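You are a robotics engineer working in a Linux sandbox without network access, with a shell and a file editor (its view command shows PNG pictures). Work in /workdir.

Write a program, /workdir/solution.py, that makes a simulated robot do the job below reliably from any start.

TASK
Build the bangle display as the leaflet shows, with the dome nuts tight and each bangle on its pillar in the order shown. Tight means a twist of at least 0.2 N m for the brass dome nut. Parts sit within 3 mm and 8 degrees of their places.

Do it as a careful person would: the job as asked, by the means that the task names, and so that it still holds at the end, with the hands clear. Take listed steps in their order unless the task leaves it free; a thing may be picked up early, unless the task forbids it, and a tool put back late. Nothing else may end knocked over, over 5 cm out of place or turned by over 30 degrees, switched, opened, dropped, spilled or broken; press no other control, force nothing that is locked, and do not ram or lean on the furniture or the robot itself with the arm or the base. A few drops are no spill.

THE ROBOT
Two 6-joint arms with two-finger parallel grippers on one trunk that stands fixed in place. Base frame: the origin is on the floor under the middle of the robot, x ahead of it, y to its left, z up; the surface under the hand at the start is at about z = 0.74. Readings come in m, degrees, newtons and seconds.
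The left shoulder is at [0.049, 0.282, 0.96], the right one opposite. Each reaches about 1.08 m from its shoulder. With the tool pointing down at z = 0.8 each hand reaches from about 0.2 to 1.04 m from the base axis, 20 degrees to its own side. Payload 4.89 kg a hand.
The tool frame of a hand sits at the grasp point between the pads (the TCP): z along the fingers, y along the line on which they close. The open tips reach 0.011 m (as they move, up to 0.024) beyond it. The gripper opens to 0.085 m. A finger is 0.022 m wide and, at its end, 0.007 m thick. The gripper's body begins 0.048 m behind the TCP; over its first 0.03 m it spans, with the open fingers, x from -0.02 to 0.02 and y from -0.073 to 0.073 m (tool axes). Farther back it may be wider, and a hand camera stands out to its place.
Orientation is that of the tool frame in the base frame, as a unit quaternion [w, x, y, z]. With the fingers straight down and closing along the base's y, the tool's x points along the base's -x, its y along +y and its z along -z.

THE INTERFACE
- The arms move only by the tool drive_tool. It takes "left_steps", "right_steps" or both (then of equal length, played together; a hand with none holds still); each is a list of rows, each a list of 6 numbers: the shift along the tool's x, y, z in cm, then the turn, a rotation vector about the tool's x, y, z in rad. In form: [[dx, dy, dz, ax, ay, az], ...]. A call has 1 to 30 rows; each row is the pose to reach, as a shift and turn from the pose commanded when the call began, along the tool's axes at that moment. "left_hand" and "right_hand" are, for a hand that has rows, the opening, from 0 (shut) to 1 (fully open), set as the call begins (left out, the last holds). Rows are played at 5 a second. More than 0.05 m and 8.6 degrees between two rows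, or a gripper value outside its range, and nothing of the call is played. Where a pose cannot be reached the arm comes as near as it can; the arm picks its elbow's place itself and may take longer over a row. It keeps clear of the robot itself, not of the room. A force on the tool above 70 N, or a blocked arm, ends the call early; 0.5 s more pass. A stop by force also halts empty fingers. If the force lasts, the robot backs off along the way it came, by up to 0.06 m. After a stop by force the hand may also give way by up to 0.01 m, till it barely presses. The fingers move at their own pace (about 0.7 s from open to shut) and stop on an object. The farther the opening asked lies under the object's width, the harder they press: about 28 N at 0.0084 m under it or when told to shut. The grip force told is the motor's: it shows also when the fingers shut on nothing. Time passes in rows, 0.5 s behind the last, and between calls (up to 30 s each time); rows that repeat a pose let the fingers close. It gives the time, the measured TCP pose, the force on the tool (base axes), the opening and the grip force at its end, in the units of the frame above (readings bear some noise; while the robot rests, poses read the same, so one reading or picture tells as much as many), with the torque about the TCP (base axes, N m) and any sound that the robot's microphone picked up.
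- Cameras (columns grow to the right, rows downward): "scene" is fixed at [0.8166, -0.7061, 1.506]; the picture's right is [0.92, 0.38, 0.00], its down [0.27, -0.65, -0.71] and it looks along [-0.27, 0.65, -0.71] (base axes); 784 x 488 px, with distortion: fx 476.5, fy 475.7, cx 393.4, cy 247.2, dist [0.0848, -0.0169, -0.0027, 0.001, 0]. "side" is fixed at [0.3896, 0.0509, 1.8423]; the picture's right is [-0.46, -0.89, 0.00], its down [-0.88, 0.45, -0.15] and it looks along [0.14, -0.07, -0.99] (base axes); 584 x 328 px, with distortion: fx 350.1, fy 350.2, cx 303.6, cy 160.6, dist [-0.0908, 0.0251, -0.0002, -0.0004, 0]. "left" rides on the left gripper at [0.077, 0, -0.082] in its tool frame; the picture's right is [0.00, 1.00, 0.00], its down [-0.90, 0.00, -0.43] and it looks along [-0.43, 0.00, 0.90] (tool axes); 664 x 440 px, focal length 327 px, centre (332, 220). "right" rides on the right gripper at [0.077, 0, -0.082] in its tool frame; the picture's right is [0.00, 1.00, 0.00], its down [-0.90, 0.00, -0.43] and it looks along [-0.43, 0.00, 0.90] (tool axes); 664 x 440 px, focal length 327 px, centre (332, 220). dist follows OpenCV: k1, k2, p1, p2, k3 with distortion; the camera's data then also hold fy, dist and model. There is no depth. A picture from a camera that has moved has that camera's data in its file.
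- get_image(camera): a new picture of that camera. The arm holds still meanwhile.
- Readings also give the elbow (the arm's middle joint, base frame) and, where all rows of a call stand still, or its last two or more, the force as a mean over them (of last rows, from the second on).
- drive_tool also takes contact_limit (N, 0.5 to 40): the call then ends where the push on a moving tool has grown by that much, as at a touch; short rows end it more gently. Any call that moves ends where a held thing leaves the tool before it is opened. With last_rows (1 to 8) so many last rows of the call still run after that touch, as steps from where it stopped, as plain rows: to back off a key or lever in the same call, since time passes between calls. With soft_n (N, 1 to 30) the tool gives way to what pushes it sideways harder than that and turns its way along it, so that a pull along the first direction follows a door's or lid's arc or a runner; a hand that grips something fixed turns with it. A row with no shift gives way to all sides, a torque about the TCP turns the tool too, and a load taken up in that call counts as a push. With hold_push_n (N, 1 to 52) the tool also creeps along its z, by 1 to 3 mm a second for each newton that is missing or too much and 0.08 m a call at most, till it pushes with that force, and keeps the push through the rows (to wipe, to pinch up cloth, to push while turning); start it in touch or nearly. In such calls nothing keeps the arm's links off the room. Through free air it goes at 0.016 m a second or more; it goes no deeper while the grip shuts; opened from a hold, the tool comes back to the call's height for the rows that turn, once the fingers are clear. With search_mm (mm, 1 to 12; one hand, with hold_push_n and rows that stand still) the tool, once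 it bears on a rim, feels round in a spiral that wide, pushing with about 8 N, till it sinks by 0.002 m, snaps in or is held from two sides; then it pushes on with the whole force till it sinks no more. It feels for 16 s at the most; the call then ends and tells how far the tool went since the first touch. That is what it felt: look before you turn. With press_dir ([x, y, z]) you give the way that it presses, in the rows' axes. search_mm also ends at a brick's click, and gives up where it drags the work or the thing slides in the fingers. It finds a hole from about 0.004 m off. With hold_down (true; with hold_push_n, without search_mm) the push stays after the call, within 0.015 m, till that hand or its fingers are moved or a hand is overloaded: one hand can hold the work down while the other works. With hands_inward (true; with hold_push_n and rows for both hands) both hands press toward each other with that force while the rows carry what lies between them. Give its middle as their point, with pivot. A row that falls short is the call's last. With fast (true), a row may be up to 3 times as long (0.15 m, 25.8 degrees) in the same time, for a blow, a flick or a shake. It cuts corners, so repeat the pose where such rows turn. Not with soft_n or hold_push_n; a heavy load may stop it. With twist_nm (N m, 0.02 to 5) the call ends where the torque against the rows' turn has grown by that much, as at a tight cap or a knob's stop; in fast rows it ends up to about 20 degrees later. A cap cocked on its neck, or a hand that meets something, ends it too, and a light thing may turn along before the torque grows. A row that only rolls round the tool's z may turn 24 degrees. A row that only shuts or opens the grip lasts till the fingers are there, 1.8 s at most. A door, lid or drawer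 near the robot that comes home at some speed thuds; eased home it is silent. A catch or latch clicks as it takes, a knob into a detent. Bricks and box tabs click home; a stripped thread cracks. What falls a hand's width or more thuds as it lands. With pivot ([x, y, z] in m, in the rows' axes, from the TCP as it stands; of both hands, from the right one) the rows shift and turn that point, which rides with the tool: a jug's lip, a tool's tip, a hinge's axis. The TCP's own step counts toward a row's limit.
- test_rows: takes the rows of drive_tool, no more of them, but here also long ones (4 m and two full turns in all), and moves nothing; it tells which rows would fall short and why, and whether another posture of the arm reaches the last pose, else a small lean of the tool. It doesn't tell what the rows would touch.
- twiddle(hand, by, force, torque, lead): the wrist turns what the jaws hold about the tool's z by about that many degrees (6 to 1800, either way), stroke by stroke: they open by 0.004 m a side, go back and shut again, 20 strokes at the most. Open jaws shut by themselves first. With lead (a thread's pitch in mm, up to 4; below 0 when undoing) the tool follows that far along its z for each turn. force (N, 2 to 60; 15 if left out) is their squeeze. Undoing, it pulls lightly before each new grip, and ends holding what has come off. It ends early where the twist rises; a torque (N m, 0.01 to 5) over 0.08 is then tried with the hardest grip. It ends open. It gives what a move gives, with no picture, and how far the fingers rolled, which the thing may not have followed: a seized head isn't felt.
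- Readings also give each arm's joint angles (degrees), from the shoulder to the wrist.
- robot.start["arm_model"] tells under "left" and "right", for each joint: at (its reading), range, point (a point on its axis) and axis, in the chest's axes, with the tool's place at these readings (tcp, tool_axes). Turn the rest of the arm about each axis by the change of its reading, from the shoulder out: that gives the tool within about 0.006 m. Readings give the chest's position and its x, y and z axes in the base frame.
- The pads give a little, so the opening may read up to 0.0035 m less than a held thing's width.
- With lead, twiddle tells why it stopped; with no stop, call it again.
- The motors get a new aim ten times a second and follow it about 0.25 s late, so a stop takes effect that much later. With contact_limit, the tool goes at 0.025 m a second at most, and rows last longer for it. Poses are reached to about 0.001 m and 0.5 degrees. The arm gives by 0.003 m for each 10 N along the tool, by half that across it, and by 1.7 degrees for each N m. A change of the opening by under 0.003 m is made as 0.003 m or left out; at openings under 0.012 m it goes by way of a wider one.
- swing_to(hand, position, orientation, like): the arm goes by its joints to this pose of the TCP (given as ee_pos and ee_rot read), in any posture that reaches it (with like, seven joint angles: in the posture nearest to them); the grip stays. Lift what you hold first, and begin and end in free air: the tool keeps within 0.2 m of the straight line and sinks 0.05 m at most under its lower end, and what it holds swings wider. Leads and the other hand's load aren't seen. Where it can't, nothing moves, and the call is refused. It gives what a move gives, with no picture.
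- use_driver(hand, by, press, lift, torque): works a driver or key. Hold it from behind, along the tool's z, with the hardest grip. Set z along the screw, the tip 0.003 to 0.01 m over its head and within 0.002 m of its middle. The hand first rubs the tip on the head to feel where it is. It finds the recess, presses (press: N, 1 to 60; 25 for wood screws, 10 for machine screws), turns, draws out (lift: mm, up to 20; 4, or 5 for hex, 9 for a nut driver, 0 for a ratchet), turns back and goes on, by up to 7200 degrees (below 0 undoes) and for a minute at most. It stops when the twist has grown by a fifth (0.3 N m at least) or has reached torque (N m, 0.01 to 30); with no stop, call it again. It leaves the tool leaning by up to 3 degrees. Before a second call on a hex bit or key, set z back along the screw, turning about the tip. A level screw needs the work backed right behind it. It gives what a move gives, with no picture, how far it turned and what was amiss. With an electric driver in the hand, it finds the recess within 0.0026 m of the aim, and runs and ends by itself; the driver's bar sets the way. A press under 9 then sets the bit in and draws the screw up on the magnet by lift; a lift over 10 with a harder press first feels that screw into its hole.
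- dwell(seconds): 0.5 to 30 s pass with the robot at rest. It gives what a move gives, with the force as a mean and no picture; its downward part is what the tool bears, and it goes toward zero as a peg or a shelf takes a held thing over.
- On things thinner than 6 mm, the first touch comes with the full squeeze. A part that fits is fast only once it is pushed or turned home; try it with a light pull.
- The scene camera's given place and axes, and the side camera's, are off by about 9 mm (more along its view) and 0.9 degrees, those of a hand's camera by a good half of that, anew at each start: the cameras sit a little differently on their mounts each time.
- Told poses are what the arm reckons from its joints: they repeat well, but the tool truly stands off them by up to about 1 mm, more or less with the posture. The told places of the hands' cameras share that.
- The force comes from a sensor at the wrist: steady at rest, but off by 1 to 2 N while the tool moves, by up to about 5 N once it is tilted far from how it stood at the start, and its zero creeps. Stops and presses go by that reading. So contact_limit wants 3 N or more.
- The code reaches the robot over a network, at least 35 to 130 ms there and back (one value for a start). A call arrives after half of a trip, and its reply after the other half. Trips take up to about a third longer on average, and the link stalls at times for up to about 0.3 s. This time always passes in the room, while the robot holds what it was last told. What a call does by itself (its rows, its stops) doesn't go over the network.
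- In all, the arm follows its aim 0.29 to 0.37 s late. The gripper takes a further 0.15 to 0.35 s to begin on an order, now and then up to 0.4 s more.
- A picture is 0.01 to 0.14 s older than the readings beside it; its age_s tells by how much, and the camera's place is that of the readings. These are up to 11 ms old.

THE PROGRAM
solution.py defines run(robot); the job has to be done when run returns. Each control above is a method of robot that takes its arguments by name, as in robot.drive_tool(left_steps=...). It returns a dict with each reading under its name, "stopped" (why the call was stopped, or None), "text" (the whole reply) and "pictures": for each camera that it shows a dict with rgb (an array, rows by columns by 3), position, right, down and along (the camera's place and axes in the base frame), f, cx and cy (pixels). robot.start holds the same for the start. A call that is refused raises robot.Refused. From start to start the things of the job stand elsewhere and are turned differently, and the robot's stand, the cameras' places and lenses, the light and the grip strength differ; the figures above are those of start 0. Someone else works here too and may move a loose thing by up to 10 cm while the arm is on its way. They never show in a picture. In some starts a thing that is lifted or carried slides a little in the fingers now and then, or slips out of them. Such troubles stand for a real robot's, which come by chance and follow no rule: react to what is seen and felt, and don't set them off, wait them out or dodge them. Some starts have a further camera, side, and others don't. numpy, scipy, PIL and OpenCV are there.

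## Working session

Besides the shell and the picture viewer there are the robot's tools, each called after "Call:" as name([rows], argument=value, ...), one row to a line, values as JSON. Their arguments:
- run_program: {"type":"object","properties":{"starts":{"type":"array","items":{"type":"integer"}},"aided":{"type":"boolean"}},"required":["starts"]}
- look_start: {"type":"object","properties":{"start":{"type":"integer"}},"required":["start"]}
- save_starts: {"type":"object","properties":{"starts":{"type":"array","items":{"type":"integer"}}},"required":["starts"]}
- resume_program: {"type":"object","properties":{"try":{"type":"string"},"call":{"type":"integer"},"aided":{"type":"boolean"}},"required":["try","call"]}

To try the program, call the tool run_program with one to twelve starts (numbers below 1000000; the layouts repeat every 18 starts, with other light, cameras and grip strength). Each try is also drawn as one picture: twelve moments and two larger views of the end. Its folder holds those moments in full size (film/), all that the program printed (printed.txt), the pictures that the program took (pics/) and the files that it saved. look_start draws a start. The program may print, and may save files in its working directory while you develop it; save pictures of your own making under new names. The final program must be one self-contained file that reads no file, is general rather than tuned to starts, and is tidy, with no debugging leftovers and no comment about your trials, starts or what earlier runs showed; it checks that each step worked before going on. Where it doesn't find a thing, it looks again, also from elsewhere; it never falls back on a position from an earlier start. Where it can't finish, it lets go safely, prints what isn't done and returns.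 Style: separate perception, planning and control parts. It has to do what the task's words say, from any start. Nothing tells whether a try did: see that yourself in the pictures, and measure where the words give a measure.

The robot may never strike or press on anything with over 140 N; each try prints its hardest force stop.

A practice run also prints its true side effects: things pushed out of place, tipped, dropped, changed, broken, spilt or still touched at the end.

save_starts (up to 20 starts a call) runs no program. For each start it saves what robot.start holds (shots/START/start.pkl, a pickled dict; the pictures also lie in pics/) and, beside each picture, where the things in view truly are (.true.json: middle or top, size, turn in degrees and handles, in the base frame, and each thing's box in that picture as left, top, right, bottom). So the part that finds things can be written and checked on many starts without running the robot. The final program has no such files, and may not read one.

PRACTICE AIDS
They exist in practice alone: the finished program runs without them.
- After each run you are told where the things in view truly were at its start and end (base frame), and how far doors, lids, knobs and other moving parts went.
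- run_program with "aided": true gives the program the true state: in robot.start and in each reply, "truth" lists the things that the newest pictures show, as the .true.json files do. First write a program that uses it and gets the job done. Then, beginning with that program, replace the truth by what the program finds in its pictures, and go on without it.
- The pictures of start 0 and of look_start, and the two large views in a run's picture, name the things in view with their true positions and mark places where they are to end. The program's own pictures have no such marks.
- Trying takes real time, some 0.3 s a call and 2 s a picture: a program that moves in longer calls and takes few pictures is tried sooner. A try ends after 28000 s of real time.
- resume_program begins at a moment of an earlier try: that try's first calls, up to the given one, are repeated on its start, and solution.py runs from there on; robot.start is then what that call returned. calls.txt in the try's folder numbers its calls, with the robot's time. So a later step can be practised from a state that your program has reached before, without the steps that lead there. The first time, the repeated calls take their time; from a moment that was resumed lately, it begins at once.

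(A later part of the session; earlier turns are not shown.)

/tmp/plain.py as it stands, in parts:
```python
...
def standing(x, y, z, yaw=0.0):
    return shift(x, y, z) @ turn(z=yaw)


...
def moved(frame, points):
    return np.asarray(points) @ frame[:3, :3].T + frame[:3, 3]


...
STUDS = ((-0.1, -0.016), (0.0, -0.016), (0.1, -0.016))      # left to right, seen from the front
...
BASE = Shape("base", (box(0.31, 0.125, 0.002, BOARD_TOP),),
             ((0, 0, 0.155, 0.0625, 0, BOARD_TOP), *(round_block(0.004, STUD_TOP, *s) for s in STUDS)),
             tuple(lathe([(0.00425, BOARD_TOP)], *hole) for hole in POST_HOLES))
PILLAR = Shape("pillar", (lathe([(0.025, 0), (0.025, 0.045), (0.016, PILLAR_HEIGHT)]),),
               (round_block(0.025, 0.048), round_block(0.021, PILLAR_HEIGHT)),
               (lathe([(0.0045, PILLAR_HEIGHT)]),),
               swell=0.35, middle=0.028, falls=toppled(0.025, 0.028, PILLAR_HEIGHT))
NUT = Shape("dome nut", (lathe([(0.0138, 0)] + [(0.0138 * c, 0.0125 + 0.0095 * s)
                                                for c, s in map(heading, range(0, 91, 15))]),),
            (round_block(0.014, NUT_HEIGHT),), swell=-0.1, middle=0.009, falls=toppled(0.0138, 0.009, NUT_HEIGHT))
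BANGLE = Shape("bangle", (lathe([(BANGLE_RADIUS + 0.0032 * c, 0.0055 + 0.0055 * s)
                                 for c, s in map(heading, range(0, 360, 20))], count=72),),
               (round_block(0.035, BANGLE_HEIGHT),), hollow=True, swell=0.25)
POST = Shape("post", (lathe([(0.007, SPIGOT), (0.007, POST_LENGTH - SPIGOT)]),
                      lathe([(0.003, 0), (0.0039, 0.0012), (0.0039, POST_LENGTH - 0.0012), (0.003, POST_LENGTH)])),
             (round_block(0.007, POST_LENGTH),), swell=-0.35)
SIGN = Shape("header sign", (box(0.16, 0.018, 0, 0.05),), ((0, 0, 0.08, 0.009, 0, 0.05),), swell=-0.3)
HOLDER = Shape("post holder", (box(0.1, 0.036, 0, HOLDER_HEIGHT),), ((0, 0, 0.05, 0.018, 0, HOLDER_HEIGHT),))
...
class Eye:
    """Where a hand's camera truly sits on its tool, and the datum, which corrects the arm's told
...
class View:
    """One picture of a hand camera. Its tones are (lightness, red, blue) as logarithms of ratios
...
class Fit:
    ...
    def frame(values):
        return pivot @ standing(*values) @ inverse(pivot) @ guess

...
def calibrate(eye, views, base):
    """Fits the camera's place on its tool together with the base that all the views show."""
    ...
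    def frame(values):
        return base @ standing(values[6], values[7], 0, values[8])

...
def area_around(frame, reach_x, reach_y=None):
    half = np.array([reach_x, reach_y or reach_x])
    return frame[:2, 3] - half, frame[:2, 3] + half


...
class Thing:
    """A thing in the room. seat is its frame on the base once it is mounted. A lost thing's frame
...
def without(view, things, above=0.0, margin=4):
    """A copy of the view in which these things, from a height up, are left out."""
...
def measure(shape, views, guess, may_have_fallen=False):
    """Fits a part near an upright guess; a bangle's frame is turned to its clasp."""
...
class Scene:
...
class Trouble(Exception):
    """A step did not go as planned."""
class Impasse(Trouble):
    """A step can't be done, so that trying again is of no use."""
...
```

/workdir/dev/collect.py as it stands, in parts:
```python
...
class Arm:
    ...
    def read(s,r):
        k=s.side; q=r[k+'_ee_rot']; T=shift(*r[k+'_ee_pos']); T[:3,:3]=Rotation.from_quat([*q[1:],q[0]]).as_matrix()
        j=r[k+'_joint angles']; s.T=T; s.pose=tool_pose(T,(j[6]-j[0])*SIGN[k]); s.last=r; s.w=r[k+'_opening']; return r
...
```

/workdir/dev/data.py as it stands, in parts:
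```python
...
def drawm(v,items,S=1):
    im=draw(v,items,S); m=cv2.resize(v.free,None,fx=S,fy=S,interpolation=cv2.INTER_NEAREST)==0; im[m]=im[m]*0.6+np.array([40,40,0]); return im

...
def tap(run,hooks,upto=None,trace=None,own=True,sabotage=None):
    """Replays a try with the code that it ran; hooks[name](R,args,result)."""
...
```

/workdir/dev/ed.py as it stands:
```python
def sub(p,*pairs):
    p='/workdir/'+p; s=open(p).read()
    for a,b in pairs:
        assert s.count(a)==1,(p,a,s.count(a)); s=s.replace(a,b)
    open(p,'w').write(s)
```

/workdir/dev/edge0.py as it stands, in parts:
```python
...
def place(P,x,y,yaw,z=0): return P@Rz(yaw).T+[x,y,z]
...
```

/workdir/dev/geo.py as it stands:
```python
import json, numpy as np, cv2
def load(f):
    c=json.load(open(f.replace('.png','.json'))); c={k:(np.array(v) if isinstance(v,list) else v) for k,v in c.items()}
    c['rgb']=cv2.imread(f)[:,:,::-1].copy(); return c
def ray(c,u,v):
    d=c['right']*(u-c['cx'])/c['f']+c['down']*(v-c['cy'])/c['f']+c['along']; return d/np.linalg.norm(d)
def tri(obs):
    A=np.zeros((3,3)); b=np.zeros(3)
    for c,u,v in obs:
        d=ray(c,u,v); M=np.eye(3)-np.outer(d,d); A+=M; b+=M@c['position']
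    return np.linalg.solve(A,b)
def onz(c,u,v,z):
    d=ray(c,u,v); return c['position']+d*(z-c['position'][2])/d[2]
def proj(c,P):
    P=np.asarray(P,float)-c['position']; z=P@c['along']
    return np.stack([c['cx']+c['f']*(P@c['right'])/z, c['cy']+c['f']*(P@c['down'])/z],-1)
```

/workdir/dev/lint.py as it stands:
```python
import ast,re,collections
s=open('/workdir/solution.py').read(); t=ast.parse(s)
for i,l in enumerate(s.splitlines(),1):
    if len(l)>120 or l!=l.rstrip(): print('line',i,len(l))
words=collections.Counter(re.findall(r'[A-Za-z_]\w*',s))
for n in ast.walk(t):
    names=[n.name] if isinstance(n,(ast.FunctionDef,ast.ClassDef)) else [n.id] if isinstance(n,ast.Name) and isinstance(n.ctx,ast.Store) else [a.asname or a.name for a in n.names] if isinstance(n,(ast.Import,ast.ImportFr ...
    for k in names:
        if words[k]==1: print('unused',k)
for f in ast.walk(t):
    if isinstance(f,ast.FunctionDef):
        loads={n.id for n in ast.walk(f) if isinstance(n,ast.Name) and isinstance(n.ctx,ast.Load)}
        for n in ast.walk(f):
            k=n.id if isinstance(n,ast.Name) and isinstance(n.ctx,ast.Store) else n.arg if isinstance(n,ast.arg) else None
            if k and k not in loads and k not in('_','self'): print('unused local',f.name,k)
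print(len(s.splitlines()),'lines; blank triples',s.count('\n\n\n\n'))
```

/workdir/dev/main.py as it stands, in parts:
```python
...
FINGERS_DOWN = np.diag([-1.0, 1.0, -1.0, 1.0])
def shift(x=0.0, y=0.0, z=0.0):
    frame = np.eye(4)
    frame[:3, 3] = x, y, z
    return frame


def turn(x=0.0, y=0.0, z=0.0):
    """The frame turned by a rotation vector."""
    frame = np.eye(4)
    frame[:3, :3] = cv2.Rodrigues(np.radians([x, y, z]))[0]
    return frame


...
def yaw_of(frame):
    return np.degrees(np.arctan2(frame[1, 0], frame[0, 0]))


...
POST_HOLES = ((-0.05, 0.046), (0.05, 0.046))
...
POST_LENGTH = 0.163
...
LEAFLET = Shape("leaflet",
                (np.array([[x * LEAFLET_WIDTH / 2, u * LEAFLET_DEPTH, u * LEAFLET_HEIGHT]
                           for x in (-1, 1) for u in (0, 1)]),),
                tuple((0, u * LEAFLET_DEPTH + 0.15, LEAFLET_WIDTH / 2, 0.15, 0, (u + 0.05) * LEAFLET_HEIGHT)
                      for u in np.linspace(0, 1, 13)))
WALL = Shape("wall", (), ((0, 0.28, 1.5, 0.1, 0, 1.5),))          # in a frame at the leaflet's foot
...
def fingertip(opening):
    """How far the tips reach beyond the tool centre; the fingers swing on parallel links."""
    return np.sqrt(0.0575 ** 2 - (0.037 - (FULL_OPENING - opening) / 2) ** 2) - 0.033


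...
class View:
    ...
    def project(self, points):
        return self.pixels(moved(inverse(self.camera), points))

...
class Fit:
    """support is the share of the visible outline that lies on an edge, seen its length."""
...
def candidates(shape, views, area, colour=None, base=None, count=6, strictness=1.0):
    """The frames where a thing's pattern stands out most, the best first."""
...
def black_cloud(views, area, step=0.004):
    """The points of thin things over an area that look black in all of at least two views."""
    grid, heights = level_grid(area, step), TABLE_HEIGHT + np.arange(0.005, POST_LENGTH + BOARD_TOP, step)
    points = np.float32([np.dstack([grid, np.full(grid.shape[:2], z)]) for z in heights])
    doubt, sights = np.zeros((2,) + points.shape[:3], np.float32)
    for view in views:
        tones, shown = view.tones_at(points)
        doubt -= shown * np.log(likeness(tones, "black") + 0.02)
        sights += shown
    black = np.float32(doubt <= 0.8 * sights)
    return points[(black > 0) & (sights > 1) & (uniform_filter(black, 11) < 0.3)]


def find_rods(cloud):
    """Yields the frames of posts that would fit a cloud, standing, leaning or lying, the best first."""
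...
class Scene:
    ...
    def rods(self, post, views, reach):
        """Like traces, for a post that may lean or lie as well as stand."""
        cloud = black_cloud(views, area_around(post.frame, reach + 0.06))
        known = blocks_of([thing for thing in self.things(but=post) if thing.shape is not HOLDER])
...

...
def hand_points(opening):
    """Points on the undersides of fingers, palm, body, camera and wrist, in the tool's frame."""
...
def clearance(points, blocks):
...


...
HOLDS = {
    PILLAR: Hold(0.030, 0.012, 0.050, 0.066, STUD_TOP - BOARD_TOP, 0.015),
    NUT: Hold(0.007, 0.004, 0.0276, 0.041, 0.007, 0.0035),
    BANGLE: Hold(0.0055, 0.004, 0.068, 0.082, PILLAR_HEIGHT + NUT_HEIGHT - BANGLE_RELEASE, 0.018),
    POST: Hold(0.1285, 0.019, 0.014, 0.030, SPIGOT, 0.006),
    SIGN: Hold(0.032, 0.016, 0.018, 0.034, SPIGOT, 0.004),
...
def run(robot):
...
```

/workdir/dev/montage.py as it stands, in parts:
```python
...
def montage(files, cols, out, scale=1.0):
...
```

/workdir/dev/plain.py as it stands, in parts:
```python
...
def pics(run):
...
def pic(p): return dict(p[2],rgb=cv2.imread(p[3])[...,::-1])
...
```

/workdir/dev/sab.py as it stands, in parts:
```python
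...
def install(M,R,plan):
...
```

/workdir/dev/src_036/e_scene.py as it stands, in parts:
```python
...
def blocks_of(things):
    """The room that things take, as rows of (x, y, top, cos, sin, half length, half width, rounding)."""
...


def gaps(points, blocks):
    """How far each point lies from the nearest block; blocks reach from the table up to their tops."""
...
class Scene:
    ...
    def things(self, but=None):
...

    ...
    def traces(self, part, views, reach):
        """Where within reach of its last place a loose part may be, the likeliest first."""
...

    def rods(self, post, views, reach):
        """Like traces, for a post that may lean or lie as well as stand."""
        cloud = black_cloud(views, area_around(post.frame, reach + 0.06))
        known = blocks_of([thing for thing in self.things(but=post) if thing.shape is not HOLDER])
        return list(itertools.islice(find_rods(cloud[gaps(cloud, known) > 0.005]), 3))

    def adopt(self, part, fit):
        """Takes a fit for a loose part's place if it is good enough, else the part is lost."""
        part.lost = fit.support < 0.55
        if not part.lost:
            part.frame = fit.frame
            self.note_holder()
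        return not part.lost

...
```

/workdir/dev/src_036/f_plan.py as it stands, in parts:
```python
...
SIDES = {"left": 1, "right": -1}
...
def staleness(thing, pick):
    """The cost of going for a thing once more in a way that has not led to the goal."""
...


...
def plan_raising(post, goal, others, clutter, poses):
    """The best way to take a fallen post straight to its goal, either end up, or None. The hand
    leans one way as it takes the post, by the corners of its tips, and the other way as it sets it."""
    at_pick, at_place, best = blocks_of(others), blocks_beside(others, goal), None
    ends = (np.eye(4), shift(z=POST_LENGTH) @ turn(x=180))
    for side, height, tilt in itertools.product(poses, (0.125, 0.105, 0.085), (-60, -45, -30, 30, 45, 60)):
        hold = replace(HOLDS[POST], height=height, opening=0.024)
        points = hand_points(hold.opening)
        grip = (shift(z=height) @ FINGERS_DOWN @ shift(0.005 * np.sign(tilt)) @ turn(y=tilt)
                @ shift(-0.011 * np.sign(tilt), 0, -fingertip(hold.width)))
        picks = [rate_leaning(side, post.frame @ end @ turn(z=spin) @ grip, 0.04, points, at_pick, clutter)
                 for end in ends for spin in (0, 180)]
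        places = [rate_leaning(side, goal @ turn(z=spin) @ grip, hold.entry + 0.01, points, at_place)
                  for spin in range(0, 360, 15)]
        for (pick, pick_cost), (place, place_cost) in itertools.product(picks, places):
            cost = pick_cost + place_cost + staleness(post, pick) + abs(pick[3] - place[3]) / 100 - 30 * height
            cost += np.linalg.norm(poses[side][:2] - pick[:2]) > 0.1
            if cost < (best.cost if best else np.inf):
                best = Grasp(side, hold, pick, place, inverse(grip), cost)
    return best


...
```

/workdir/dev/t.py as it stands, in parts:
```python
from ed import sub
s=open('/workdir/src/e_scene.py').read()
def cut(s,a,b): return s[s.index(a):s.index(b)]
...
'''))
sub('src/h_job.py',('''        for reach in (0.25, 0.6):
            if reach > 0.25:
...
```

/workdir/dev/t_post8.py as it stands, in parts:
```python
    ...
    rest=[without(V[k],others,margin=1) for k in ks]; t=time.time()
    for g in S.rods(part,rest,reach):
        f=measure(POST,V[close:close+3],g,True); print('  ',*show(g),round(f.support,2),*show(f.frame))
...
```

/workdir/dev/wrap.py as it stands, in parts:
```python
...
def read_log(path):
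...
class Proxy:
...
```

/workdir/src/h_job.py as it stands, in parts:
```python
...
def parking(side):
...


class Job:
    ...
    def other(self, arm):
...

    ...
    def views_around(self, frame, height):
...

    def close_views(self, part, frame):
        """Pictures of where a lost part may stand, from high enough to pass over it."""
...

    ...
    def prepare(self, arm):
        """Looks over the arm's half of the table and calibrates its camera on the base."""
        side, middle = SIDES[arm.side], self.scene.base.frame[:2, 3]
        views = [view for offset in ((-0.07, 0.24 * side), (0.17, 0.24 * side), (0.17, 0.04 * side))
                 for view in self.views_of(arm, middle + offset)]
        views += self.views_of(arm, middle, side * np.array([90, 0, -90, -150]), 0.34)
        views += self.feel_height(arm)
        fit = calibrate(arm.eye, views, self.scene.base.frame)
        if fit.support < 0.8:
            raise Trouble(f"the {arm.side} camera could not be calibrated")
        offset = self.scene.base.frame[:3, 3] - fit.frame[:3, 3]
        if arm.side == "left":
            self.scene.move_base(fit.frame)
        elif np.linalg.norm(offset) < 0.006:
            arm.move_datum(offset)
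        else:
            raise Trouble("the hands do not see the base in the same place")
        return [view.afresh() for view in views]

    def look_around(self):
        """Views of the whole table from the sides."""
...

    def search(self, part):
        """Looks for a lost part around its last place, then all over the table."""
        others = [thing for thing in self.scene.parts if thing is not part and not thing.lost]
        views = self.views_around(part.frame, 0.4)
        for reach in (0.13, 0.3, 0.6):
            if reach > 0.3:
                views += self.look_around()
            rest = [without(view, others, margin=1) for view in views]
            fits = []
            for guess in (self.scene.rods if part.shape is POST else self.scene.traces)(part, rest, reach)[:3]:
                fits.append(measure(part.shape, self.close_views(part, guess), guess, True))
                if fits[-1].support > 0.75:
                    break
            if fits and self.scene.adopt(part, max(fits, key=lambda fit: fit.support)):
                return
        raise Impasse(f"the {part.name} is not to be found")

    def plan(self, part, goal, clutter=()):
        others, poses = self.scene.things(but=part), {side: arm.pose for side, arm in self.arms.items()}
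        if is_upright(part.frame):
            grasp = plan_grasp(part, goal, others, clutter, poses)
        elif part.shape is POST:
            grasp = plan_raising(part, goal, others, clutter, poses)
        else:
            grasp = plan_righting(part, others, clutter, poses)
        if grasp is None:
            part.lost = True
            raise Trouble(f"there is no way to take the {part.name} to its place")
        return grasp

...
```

```bash
cd /workdir/dev; python3 - <<'E'
import ed
ed.sub('src/h_job.py',("if fit.support < 0.8:\n            raise Trouble(f\"the {arm.side} camera","if fit.support < 0.87:\n            raise Trouble(f\"the {arm.side} camera"))
E
cat > t_p121.py <<'E'
from plain import *
PP=pics('036_start121'); P={p[0]:p for p in PP}
eye=Eye(); B=standing(0.586,0.033,0.74,-88)
V=[View(pic(p),eye,0.085) for p in PP if p[1]=='left'][1:8]
f=calibrate(eye,V,B); print(f.support)
S=Scene(); S.base=Thing(BASE,standing(0.584,0.034,0.74,-88))
S.parts=[Thing(sh,S.base.frame@standing(*st,z),None,standing(*st,z)) for st in STUDS for sh,z in ((PILLAR,0.022),(NUT,0.084),(BANGLE,0.022),(BANGLE,0.033),(BANGLE,0.044))]
part=Thing(POST,standing(0.64,0.08,0.8),lost=True)
S.parts+=[Thing(SIGN,standing(0.806,0.189,0.74,-93)),Thing(POST,standing(0.741,-0.134,0.746)),part]
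others=[t for t in S.parts if t is not part]
W=lambda *ns:[View(pic(P[n]),eye,0.085) for n in ns]
def show(F): return (moved(F,[0,0,0.0815])*1000).round(1),F[:3,2].round(2)
ims=[]
for reach in (0.13,0.3):
  for g in S.rods(part,[without(v,others,margin=1) for v in W(616,618,620)],reach)[:1]:
    C=W(623,625,627); f=measure(POST,C,g,True); print(reach,*show(g),round(f.support,2),*show(f.frame))
    ims+=[drawm(v,[(POST,f.frame)]) for v in C]
montage(ims,3,'/tmp/v.png',0.75)
print([(p[0],tuple(np.round(p[2]['position'],2).tolist())) for p in PP if p[0]>620])
E
python3 t_p121.py
```

```text
0.9548916227299356
0.13 [754.9 102.1 818.3] [-0.38  0.26  0.89] 0.18 [753.9 104.  823.8] [-0.38  0.27  0.88]
0.3 [755.1 103.6 818. ] [-0.38  0.28  0.88] 0.17 [756.1 101.4 822.1] [-0.36  0.23  0.9 ]
[(623, (0.77, 0.01, 1.02)), (625, (0.71, 0.08, 1.02)), (627, (0.77, 0.15, 1.02)), (629, (0.43, 0.1, 1.0)), (631, (0.37, 0.17, 1.0)), (633, (0.43, 0.24, 1.0)), (635, (0.77, 0.01, 1.02)), (637, (0.71, 0.08, 1.02)), (639, (0.77, 0.15, 1.02)), (641, (0.4, 0.03, 1.16)), (643, (0.43, 0.31, 1.16)), (645, (0.66, 0.3, 1.16)), (647, (0.71, 0.17, 1.16)), (651, (0.39, 0.04, 1.16)), (653, (0.42, -0.24, 1.16)), (655, (0.66, -0.23, 1.16)), (657, (0.71, -0.1, 1.16)), (660, (0.47, 0.66, 1.03)), (662, (0.41, 0.73, 1.03)), (664, (0.47, 0.81, 1.03)), (666, (0.38, 0.6, 1.0)), (668, (0.32, 0.67, 1.0)), (670, (0.38, 0.74, 1.0)), (672, (0.49, 0.64, 1.01)), (674, (0.43, 0.72, 1.01)), (677, (0.49, 0.79, 1.01))]
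```

```bash
cd /workdir/dev; cat > t_post10.py <<'E'
from data import *
import main as N, contextlib
sys.path.insert(0,'/tmp')
def show(F): return f'{(moved(F,[0,0,0.0815])*1000).round()}{F[:3,2].round(1)}'
def variants(S,part,views,reach):
    others=[t for t in S.parts if t is not part and not t.lost]
    o=[]
    for nm,h in (('all',others),('posts',[t for t in others if t.shape.name=='post']),('none',[])):
        vs=[without(v,h,margin=1) for v in views]
        o.append(f'   {nm:5} '+' | '.join(show(g) for g in S.rods(part,vs,reach)[:2]))
    return o
def one(run):
    import m035 as M, sab
    out=[]; r0=M.Scene.rods
    def rods(S,part,views,reach):
        if len(out)<13: out.append(f'{run} {R.n} {reach}'); out.extend(variants(S,part,views,reach) if 0 else variants0(S,part,views,reach))
        return r0(S,part,views,reach)
    def variants0(S,part,views,reach):
        others=[t for t in S.parts if t is not part and not t.lost]
        return [f'   {nm:5} '+' | '.join(show(g) for g in r0(S,part,[M.without(v,h,margin=1) for v in views],reach)[:2]) for nm,h in (('all',others),('posts',[t for t in others if t.shape.name=='post']),('none',[]))]
    M.Scene.rods=rods
    R=wrap.Proxy(None,wrap.read_log(f'/workdir/runs/{run}/log.pkl'),None,None,io.StringIO()); sab.install(M,R,sab.PLANS['c'])
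    with contextlib.redirect_stdout(io.StringIO()):
        try: M.run(R)
        except wrap.Done: pass
    return out[:12]
if __name__=='__main__':
    from multiprocessing import Pool
    for o in Pool(6,maxtasksperchild=1).map(one,[f'035_start{k}' for k in (100,101,103,105,106,108)],1): print('\n'.join(o))
    with contextlib.redirect_stdout(io.StringIO()): import t_p121 as A, t_post2 as B
    print('121'); print('\n'.join(variants(A.S,A.part,A.W(616,618,620),0.13)))
    print('104'); print('\n'.join(variants(B.S,B.part,B.V[:3],0.13)))
E
OMP_NUM_THREADS=1 python3 t_post10.py
```

```text
035_start100 542 0.13
   all   [803.  67. 778.][ 0.9 -0.4  0.1]
   posts [811.  63. 778.][ 0.9 -0.4  0.1]
   none  [811.  63. 777.][ 0.9 -0.4  0. ]
035_start100 556 0.13
   all   [791.  73. 776.][ 0.9 -0.4  0. ]
   posts [807.  66. 783.][ 0.9 -0.4  0.2]
   none  [809.  64. 780.][ 0.9 -0.4  0.1]
035_start100 570 0.13
   all   
   posts [809.  64. 780.][ 0.9 -0.4  0.1]
   none  [806.  67. 784.][ 0.9 -0.4  0.2]
035_start101 566 0.13
   all   [687.  14. 827.][-0. -0.  1.]
   posts [687.  14. 827.][-0. -0.  1.]
   none  [687.  14. 827.][-0. -0.  1.]
035_start101 666 0.13
   all   [475.  -2. 918.][-0.  1.  0.] | [759. -12. 775.][-0.7 -0.7  0.2]
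   posts [475. -14. 918.][-0.  1.  0.] | [759. -11. 776.][-0.7 -0.7  0.2]
   none  [475.  -9. 918.][-0.  1.  0.] | [759. -12. 776.][-0.7 -0.7  0.2]
035_start101 690 0.13
   all   [653.  66. 769.][-0.  1.  0.] | [645.  78. 750.][-0.  1.  0.]
   posts [653.  46. 769.][0.  1.  0.1] | [646.  88. 753.][-0.   1.   0.1]
   none  [649.  68. 758.][0.  1.  0.1] | [656.  46. 778.][0.  1.  0.1]
035_start103 613 0.13
   all   [739. -80. 827.][-0. -0.  1.] | [654.   3. 765.][-0.  1.  0.]
   posts [739. -80. 827.][-0. -0.  1.] | [654.   5. 765.][-0.  1.  0.]
   none  [739. -80. 827.][-0. -0.  1.] | [654.   3. 765.][-0.  1.  0.]
035_start103 655 0.13
   all   [ 646. -176.  753.][0.2 1.  0. ] | [ 644. -175.  774.][-0.2 -1.   0. ]
   posts [ 645. -176.  757.][0.2 1.  0. ] | [ 645. -165.  777.][-0.2 -1.   0. ]
   none  [ 644. -180.  760.][0.2 1.  0.1] | [ 641. -188.  780.][0.2 1.  0.2]
035_start105 541 0.13
   all   
   posts 
   none  
035_start105 541 0.3
   all   [ 704. -403.  770.][1.  0.2 0. ] | [ 703. -389.  786.][-1.  -0.2  0. ]
   posts [ 704. -403.  770.][-1.  -0.2  0. ] | [ 703. -389.  786.][1.  0.2 0. ]
   none  [ 703. -401.  771.][1.  0.2 0. ] | [ 702. -387.  789.][1.  0.2 0.1]
035_start105 571 0.6
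   all   [ 703. -421.  751.][1.  0.2 0. ] | [398. -38. 793.][0. 1. 0.]
   posts [ 705. -422.  750.][1.  0.2 0. ] | [ 612. -719.  814.][-0.3  0.7  0.6]
   none  [ 705. -422.  750.][1.  0.2 0. ] | [ 612. -720.  814.][-0.3  0.7  0.6]
035_start106 501 0.13
   all   [ 764. -198.  751.][0. 1. 0.] | [ 763. -186.  770.][-0.1 -1.   0. ]
   posts [ 764. -200.  752.][-0. -1.  0.] | [ 762. -198.  772.][-0.1 -1.   0. ]
   none  [ 764. -199.  752.][-0. -1.  0.] | [ 763. -183.  772.][-0.1 -1.   0. ]
035_start106 515 0.13
   all   [ 763. -221.  751.][0. 1. 0.] | [ 759. -225.  770.][-0.1 -1.   0. ]
   posts [ 762. -223.  751.][0.1 1.  0. ] | [ 759. -225.  770.][-0.1 -1.   0. ]
   none  [ 762. -221.  751.][0. 1. 0.] | [ 759. -225.  770.][-0.1 -1.   0. ]
035_start106 529 0.13
   all   [ 762. -223.  751.][-0.1 -1.   0. ] | [ 759. -222.  770.][-0.1 -1.   0. ]
   posts [ 762. -223.  751.][-0.1 -1.   0. ] | [ 759. -222.  770.][-0.1 -1.   0. ]
   none  [ 762. -222.  752.][-0.1 -1.   0. ] | [ 758. -220.  773.][-0.1 -1.   0. ]
035_start108 530 0.13
   all   [685. -26. 761.][-0. -1.  0.] | [ 751. -110.  827.][ 0. -0.  1.]
   posts [ 751. -110.  827.][ 0. -0.  1.] | [685. -26. 755.][0. 1. 0.]
   none  [685. -27. 755.][-0.1 -1.   0. ] | [ 751. -110.  827.][ 0. -0.  1.]
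035_start108 551 0.13
   all   [ 752. -111.  827.][-0.  0.  1.]
   posts [ 751. -110.  827.][-0.  0.  1.]
   none  [ 753. -113.  827.][-0.   0.1  1. ]
035_start108 634 0.13
   all   [ 687. -194.  775.][0.1 0.9 0.3] | [682. -32. 769.][0. 1. 0.]
   posts [ 687. -194.  776.][0.1 0.9 0.3] | [684. -27. 751.][-0.1 -1.   0. ]
   none  [ 687. -194.  776.][0.1 0.9 0.3] | [685. -26. 750.][-0.1 -1.   0. ]Traceback (most recent call last):
  File "/workdir/dev/t_post10.py", line 30, in <module>
    with contextlib.redirect_stdout(io.StringIO()): import t_p121 as A, t_post2 as B
                                                    ^^^^^^^^^^^^^^^^^^^^^^^^^^^^^^^^
  File "/workdir/dev/t_p121.py", line 2, in <module>
    PP=pics('036_start121'); P={p[0]:p for p in PP}
       ^^^^
NameError: name 'pics' is not defined
```

```bash
cd /workdir/dev; rm -f /tmp/plain.py; python3 - <<'E'
import ed,re
s=open('/workdir/src/h_job.py').read()
a=s.index('    def search(self'); b=s.index('    def plan(self')
s=s[:a]+'''    def leads(self, part):
        """Yields where a lost part may be: around its last place, then all over the table."""
        views = self.views_around(part.frame, 0.4)
        yield from self.scene.leads(part, views, 0.13)
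        yield from self.scene.leads(part, views, 0.3)
        yield from self.scene.leads(part, views + self.look_around(), 0.6)

    def search(self, part):
        """Takes a close look at each lead until one is clearly the lost part."""
        fits = []
        for guess in self.leads(part):
            fits.append(measure(part.shape, self.close_views(part, guess), guess, True))
            if fits[-1].support > 0.75:
                break
        if not fits or not self.scene.adopt(part, max(fits, key=lambda fit: fit.support)):
            raise Impasse(f"the {part.name} is not to be found")

'''+s[b:]
open('/workdir/src/h_job.py','w').write(s)
s=open('/workdir/src/e_scene.py').read()
a=s.index('    def rods(self'); b=s.index('    def adopt(self')
s=s[:a]+'''    def leads(self, part, views, reach):
        """The three likeliest places of a lost part. A post may lean or lie as well as stand."""
        others = self.things(but=part)
        if part.shape is not POST:
            parts = [other for other in others if other in self.parts]
            return self.traces(part, [without(view, parts, margin=1) for view in views], reach)[:3]
        cloud = black_cloud(views, area_around(part.frame, reach + POST.middle))
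        known = blocks_of([other for other in others if other.shape is not HOLDER])
        return itertools.islice(find_rods(cloud[gaps(cloud, known) > 0.005]), 3)

'''+s[b:]
open('/workdir/src/e_scene.py','w').write(s)
ed.sub('dev/t_p121.py',("S.rods(part,[without(v,others,margin=1) for v in W(616,618,620)],reach)[:1]","list(S.leads(part,W(616,618,620),reach))[:1]"))
ed.sub('dev/t_post8.py',("S.rods(part,rest,reach)","S.leads(part,[V[k] for k in ks],reach)"))
E
python3 t_p121.py | head -3; python3 t_post8.py; grep -h 'measure' ../runs/0{29,30,31,32,34,35}*/trace.txt | awk '/ 3 sup/' | sed -E 's/.*measure (.*) 3 sup ([0-9.]+).*/\1 \2/' | sort | awk '{k=$0; sub(/ [0-9.]+$/,"",k); a[k]=a[k]" "$NF} END{for(k in a) print k":"a[k]}'
```

```text
0.9548916227299356
0.13 [768.4 171.5 795.2] [-0.31 -0.68  0.66] 0.24 [773.3 171.7 793.5] [-0.32 -0.71  0.63]
0.3 [766.7 169.4 798.5] [-0.31 -0.68  0.66] 0.27 [779.2 160.4 747. ] [-0.36 -0.93 -0.08]
   [ 791.9 -138.9  827.5] [0.01 0.02 1.  ] 0.8 [ 793.5 -139.9  827.4] [-0.01  0.    1.  ]
   [771.9 -80.2 826.9] [-0.02  0.12  0.99] 0.76 [772.2 -80.9 828. ] [-0.03  0.12  0.99]
   [726.   -1.5 751.5] [0.   1.   0.01] 0.63 [726.2  -3.9 761.9] [ 0.01  1.   -0.03]
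0.13 1.307176113128662
   [ 792.5 -140.   827.5] [-0.01  0.03  1.  ] 0.8 [ 793.5 -139.8  827.3] [-0.01  0.01  1.  ]
   [772.2 -80.5 826.9] [-0.03  0.12  0.99] 0.75 [772.2 -80.9 827.9] [-0.03  0.12  0.99]
0.3 1.1337664127349854
   [ 686.8 -636.   845.1] [-0.39  0.67  0.64] 0.0 [ 686.8 -636.   845.1] [-0.39  0.67  0.64]
   [772.5 -88.6 827.5] [ 0.   -0.02  1.  ] 0.66 [774.5 -90.6 828.4] [ 0. -0.  1.]
   [ 687.6 -678.6  827.5] [-0.34  0.73  0.59] 0.0 [ 687.6 -678.6  827.5] [-0.34  0.73  0.59]
0.6 2.889336109161377
dome nut: 0.61 0.74 0.78 0.80 0.82 0.85 0.85 0.87 0.88 0.89 0.91 0.92
pillar: 0.69 0.72 0.74 0.74 0.75 0.76 0.76 0.76 0.76 0.76 0.77 0.77 0.77 0.78 0.78 0.78 0.80 0.81 0.81 0.82 0.82 0.82 0.83 0.83 0.84 0.85 0.85 0.86 0.87 0.87 0.87
post: 0.02 0.10 0.17 0.18 0.20 0.24 0.36 0.40 0.49 0.56 0.57 0.71 0.75 0.78 0.80 0.80 0.82 0.83 0.83 0.84 0.85 0.85 0.85 0.86 0.86 0.87 0.88 0.89 0.93 0.96 0.97 1.00
header sign: 0.90 0.91
bangle: 0.75 0.92
```

```bash
cd /workdir/dev; python3 - <<'E'
import ed
ed.sub('src/e_scene.py',('''        others = self.things(but=part)
        if part.shape is not POST:
            parts = [other for other in others if other in self.parts]
            return self.traces(part, [without(view, parts, margin=1) for view in views], reach)[:3]
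        cloud = black_cloud(views, area_around(part.frame, reach + POST.middle))
''','''        others = self.things(but=part)
        hidden = [other for other in others if other in self.parts and (part.shape is not POST or other.shape is POST)]
        views = [without(view, hidden, margin=1) for view in views]
        if part.shape is not POST:
            return self.traces(part, views, reach)[:3]
        cloud = black_cloud(views, area_around(part.frame, reach + POST.middle))
'''))
ed.sub('src/h_job.py',("fits[-1].support > 0.75","fits[-1].support > 0.7"))
E
cat > t_post10.py <<'E'
from data import *
import main as N, contextlib
def show(F): return f'{(moved(F,[0,0,0.0815])*1000).round()}{F[:3,2].round(1)}'
def conv(S0,part0):
    sh={s.name:s for s in (BASE,PILLAR,NUT,BANGLE,POST,SIGN,HOLDER,LEAFLET,WALL)}
    cv=lambda t:Thing(sh[t.shape.name],t.frame,t.colour,t.seat,t.lost)
    S=Scene(); S.base=cv(S0.base); S.parts=[cv(p) for p in S0.parts]; S.fixtures={sh[k.name]:cv(t) for k,t in S0.fixtures.items()}
    return S,S.parts[S0.parts.index(part0)]
def one(run):
    got=[]
    def h(R,a,r):
        if len(got)<3: S,p=conv(a[0],a[1]); got.append(f'{run} {R.n} {a[3]} '+' | '.join(show(g) for g in S.leads(p,[View(v.picture,v.eye,v.opening) for v in a[2]],a[3])))
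    with contextlib.redirect_stdout(io.StringIO()): tap(run,{'Scene.rods':h},sabotage='c')
    return got
if __name__=='__main__':
    from multiprocessing import Pool
    for o in Pool(6,maxtasksperchild=1).map(one,[f'035_start{k}' for k in (100,101,103,105,106,108)],1): print('\n'.join(o))
E
sed -i 's/(sights > 1)/(sights > 2)/; s/in all of at least two views/in all of at least three views/' ../src/e_find.py; python3 t_p121.py | head -3; python3 t_post8.py; OMP_NUM_THREADS=1 python3 t_post10.py
```

```text
0.9548916227299356
0.13 [770.4 119.6 787.7] [-0.24  0.75  0.62] 0.27 [772.  125.4 785.1] [-0.25  0.76  0.6 ]
0.3 [766.9 169.6 798.3] [-0.31 -0.7   0.64] 0.31 [778.5 168.4 769. ] [-0.32 -0.95 -0.01]
   [772.  -80.3 826.9] [-0.03  0.12  0.99] 0.77 [772.2 -80.9 827.9] [-0.03  0.12  0.99]
   [726.    2.  751.7] [ 0. -1.  0.] 0.71 [722.7   6.8 741.7] [-0.   -1.    0.01]
   [722.    6.  772.3] [ 0.   -1.    0.01] 0.58 [726.3   8.3 762.5] [-0.01 -1.    0.01]
0.13 1.3395273685455322
   [772.1 -80.5 826.9] [-0.03  0.12  0.99] 0.76 [772.2 -80.9 828. ] [-0.03  0.12  0.99]
0.3 0.7656404972076416
   [772.5 -88.6 827.5] [ 0.   -0.02  1.  ] 0.66 [774.5 -90.6 828.4] [ 0. -0.  1.]
   [663.9 426.2 813.3] [-0.47 -0.32  0.83] 0.0 [663.9 426.2 813.3] [-0.47 -0.32  0.83]
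0.6 2.747821092605591
035_start100 542 0.13 [811.  63. 778.][ 0.9 -0.4  0.1]
035_start100 556 0.13 [810.  65. 782.][ 0.9 -0.4  0.2]
035_start100 570 0.13 [809.  64. 783.][ 0.9 -0.4  0.2]
035_start101 566 0.13 [687.  14. 827.][-0. -0.  1.]
035_start101 666 0.13 [760. -11. 775.][-0.7 -0.7  0.2]
035_start101 690 0.13 [764. -14. 772.][-0.7 -0.7  0.1] | [730. 147. 763.][-0.3  0.9  0. ] | [739. -24. 821.][0.  0.4 0.9]
035_start103 613 0.13 [740. -79. 827.][0. 0. 1.] | [654. -15. 765.][ 0. -1.  0.]
035_start103 655 0.13 [ 646. -171.  759.][0.2 1.  0.1] | [ 643. -175.  780.][0.2 1.  0.1]
035_start105 541 0.13 
035_start105 541 0.3 
035_start105 571 0.6 [ 705. -421.  750.][-1.  -0.2  0. ]
035_start106 501 0.13 [ 764. -202.  751.][0. 1. 0.] | [ 763. -187.  770.][-0. -1.  0.]
035_start106 515 0.13 [ 762. -221.  752.][-0.1 -1.   0. ] | [ 759. -219.  772.][-0.1 -1.   0. ]
035_start106 529 0.13 [ 762. -221.  751.][-0.1 -1.   0. ] | [ 759. -222.  770.][-0.1 -1.   0. ]
035_start108 530 0.13 [ 752. -109.  827.][-0. -0.  1.] | [684. -51. 761.][-0.1 -1.   0. ]
035_start108 551 0.13 [ 749. -104.  826.][-0.1  0.1  1. ] | [686.  10. 749.][0.1 1.  0. ]
035_start108 634 0.13 [ 688. -186.  778.][0.1 1.  0.3] | [684. -37. 750.][0.1 1.  0. ]
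```

```bash
cd /workdir/dev; cat >> t_p121.py <<'E'
vs=W(616,618,620); c=black_cloud(vs,area_around(part.frame,0.25)); print(len(c))
ims=[]
for v in vs:
    im=drawm(v,[])
    for p in v.project(c): cv2.circle(im,(int(p[0]),int(p[1])),0,(0,0,255),-1)
    ims.append(im)
for a,b in ((0,1),(1,2),(0,2)):
    im=np.full((440,664,3),255,np.uint8)
    for p in (c-[0.65,0,0.72])*1500: cv2.circle(im,(int(p[a]),440-int(p[b])),1,(0,0,255),-1)
    ims.append(im)
montage(ims,3,'/tmp/v.png',0.75)
E
python3 t_p121.py | tail -1
```

```text
1145
```

View /tmp/v.png

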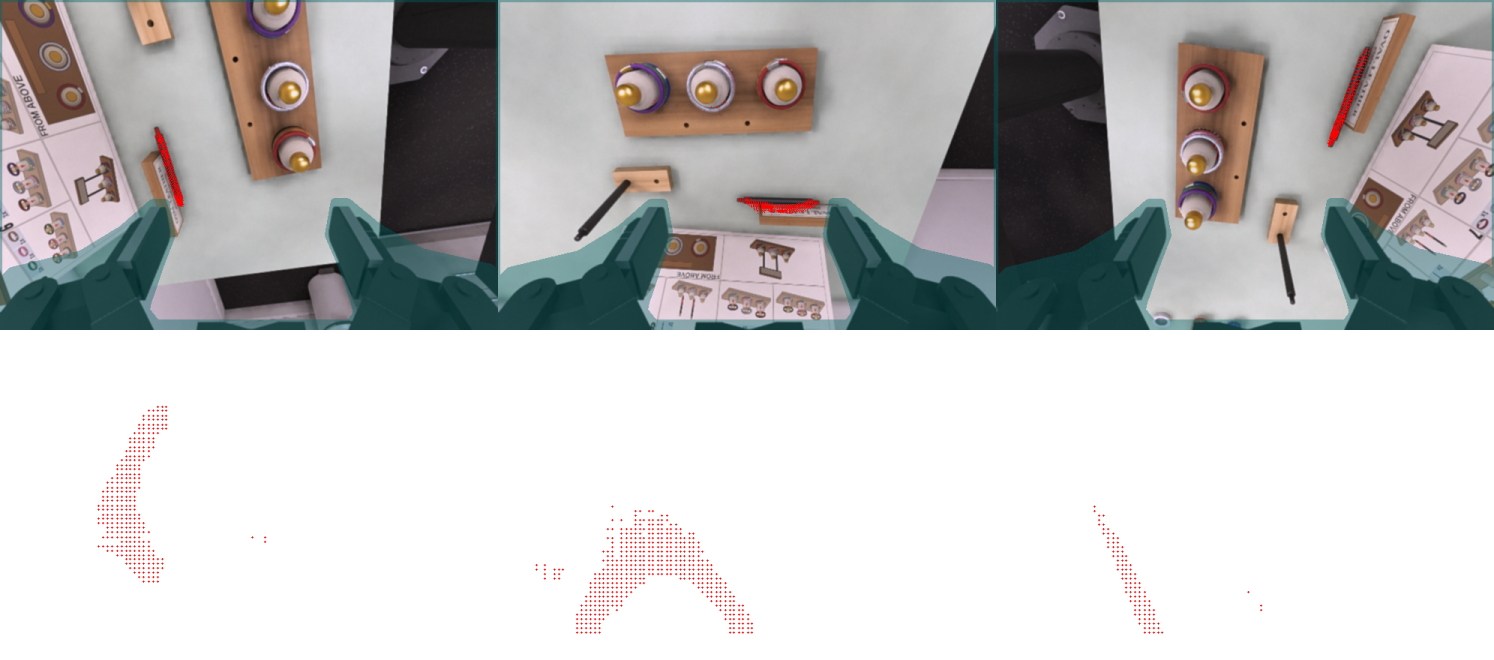

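```bash
cd /workdir/dev; python3 - <<'E'
import ed
s=open('/workdir/src/h_job.py').read()
a=s.index('    def leads(self'); b=s.index('    def plan(self')
s=s[:a]+'''    def inspections(self, part):
        """Yields fits of what may be a lost part: around its last place, then all over the table."""
        views = self.views_around(part.frame, 0.4)
        for reach in (0.13, 0.3, 0.6):
            if reach > 0.3:
                views += self.look_around()
            for guess in self.scene.leads(part, views, reach):
                close = self.close_views(part, guess)
                views += close
                yield measure(part.shape, close, guess, True)

    def search(self, part):
        best = Fit(values=None, support=0.0, seen=0)
        for fit in self.inspections(part):
            best = max(best, fit, key=lambda fit: fit.support)
            if best.support > 0.7:
                break
        if not self.scene.adopt(part, best):
            raise Impasse(f"the {part.name} is not to be found")

'''+s[b:]
open('/workdir/src/h_job.py','w').write(s)
ed.sub('src/f_plan.py',("(0.125, 0.105, 0.085)","(0.14, 0.125, 0.105, 0.085)"))
s=open('t_p121.py').read(); s=s[:s.index('ims=[]')]+'''
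S.fixtures[LEAFLET]=Thing(LEAFLET,standing(0.85,0.03,0.74,-88))
for g in list(S.leads(part,W(616,618,620,623,625,627),0.3))[:1]:
    f=measure(POST,W(623,625,627),g,True); print(*show(g),round(f.support,2),*show(f.frame))
part.frame=f.frame; part.lost=False
g=plan_raising(part,S.base.frame@standing(*POST_HOLES[0],0.008),S.things(but=part),(),{s:parking(s) for s in SIDES})
print(g and (g.side,g.hold.height,g.pick,g.place,g.cost))
'''
open('t_p121.py','w').write(s)
E
python3 t_p121.py
```

```text
0.9548916227299356
[786.1 148.4 757.6] [0.02 1.   0.02] 0.99 [789.5 147.2 747. ] [ 0.03  1.   -0.01]
None
```

```bash
cd /workdir/dev; cat >> t_p121.py <<'E'
Vs=W(616,618,620,623,625,627)
L=candidates(LEAFLET,V,area_around(S.base.frame@shift(y=0.28),0.18,0.4),count=1); print(L[0][:3,3],yaw_of(L[0])); S.fixtures[LEAFLET].frame=L[0]
post=part
for height in (0.15,0.14):
  for tilt in (-60,-45,-30,30,45,60):
    hold = replace(HOLDS[POST], height=height, opening=0.024); points=hand_points(hold.opening)
    grip = (shift(z=height) @ FINGERS_DOWN @ shift(0.005 * np.sign(tilt)) @ turn(y=tilt) @ shift(-0.011 * np.sign(tilt), 0, -fingertip(hold.width)))
    end=shift(z=POST_LENGTH)@turn(x=180)
    for spin in (0,180):
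        F=post.frame@end@turn(z=spin)@grip
        print(height,tilt,spin,F[:3,2].round(2),F[:3,1].round(2),{t.name:round(float(clearance(moved(F,points),blocks_of([t])))*1000) for t in S.things(but=part) if clearance(moved(F,points),blocks_of([t]))<0.006}) if F[2,2]<0 else 0
print(post.frame[:3,:3])
E
python3 t_p121.py | tail -n +4
```

```text
[0.87 0.04 0.74] -94.0
0.15 -60 0 [ 0.01  0.49 -0.87] [ 1.   -0.03 -0.01] {}
0.15 -45 0 [ 0.02  0.7  -0.71] [ 1.   -0.03 -0.01] {'post': 0}
0.15 -30 0 [ 0.02  0.86 -0.51] [ 1.   -0.03 -0.01] {'post': 1}
0.15 30 180 [ 0.02  0.86 -0.51] [-1.    0.03  0.01] {'post': 1}
0.15 45 180 [ 0.02  0.7  -0.71] [-1.    0.03  0.01] {'post': 0}
0.15 60 180 [ 0.01  0.49 -0.87] [-1.    0.03  0.01] {}
0.14 -60 0 [ 0.01  0.49 -0.87] [ 1.   -0.03 -0.01] {'header sign': 2}
0.14 -45 0 [ 0.02  0.7  -0.71] [ 1.   -0.03 -0.01] {'header sign': 5, 'post': 0}
0.14 -30 0 [ 0.02  0.86 -0.51] [ 1.   -0.03 -0.01] {}
0.14 30 180 [ 0.02  0.86 -0.51] [-1.    0.03  0.01] {}
0.14 45 180 [ 0.02  0.7  -0.71] [-1.    0.03  0.01] {'header sign': 5, 'post': 0}
0.14 60 180 [ 0.01  0.49 -0.87] [-1.    0.03  0.01] {'header sign': 2}
[[-0.01 -1.    0.03]
 [-0.01  0.03  1.  ]
 [-1.    0.01 -0.01]]
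```

```bash
cd /workdir/dev; python3 - <<'E'
import ed
ed.sub('src/f_plan.py',('''staleness(post, pick) + abs(pick[3] - place[3]) / 100 - 30 * height
            cost += np.linalg.norm(poses[side][:2] - pick[:2]) > 0.1
''','''staleness(post, pick) + abs(pick[3] - place[3]) / 100
            cost += 30 * abs(height - HOLDS[POST].height) + (np.linalg.norm(poses[side][:2] - pick[:2]) > 0.1)
'''))
E
cd /workdir; cat src/?_*.py > solution.py; python3 dev/lint.py; python3 -c "import solution"; cp -r src dev/src_037; diff -r dev/src_036 src | grep -c '^[<>]'
```

```text
1828 lines; blank triples 0
84
```

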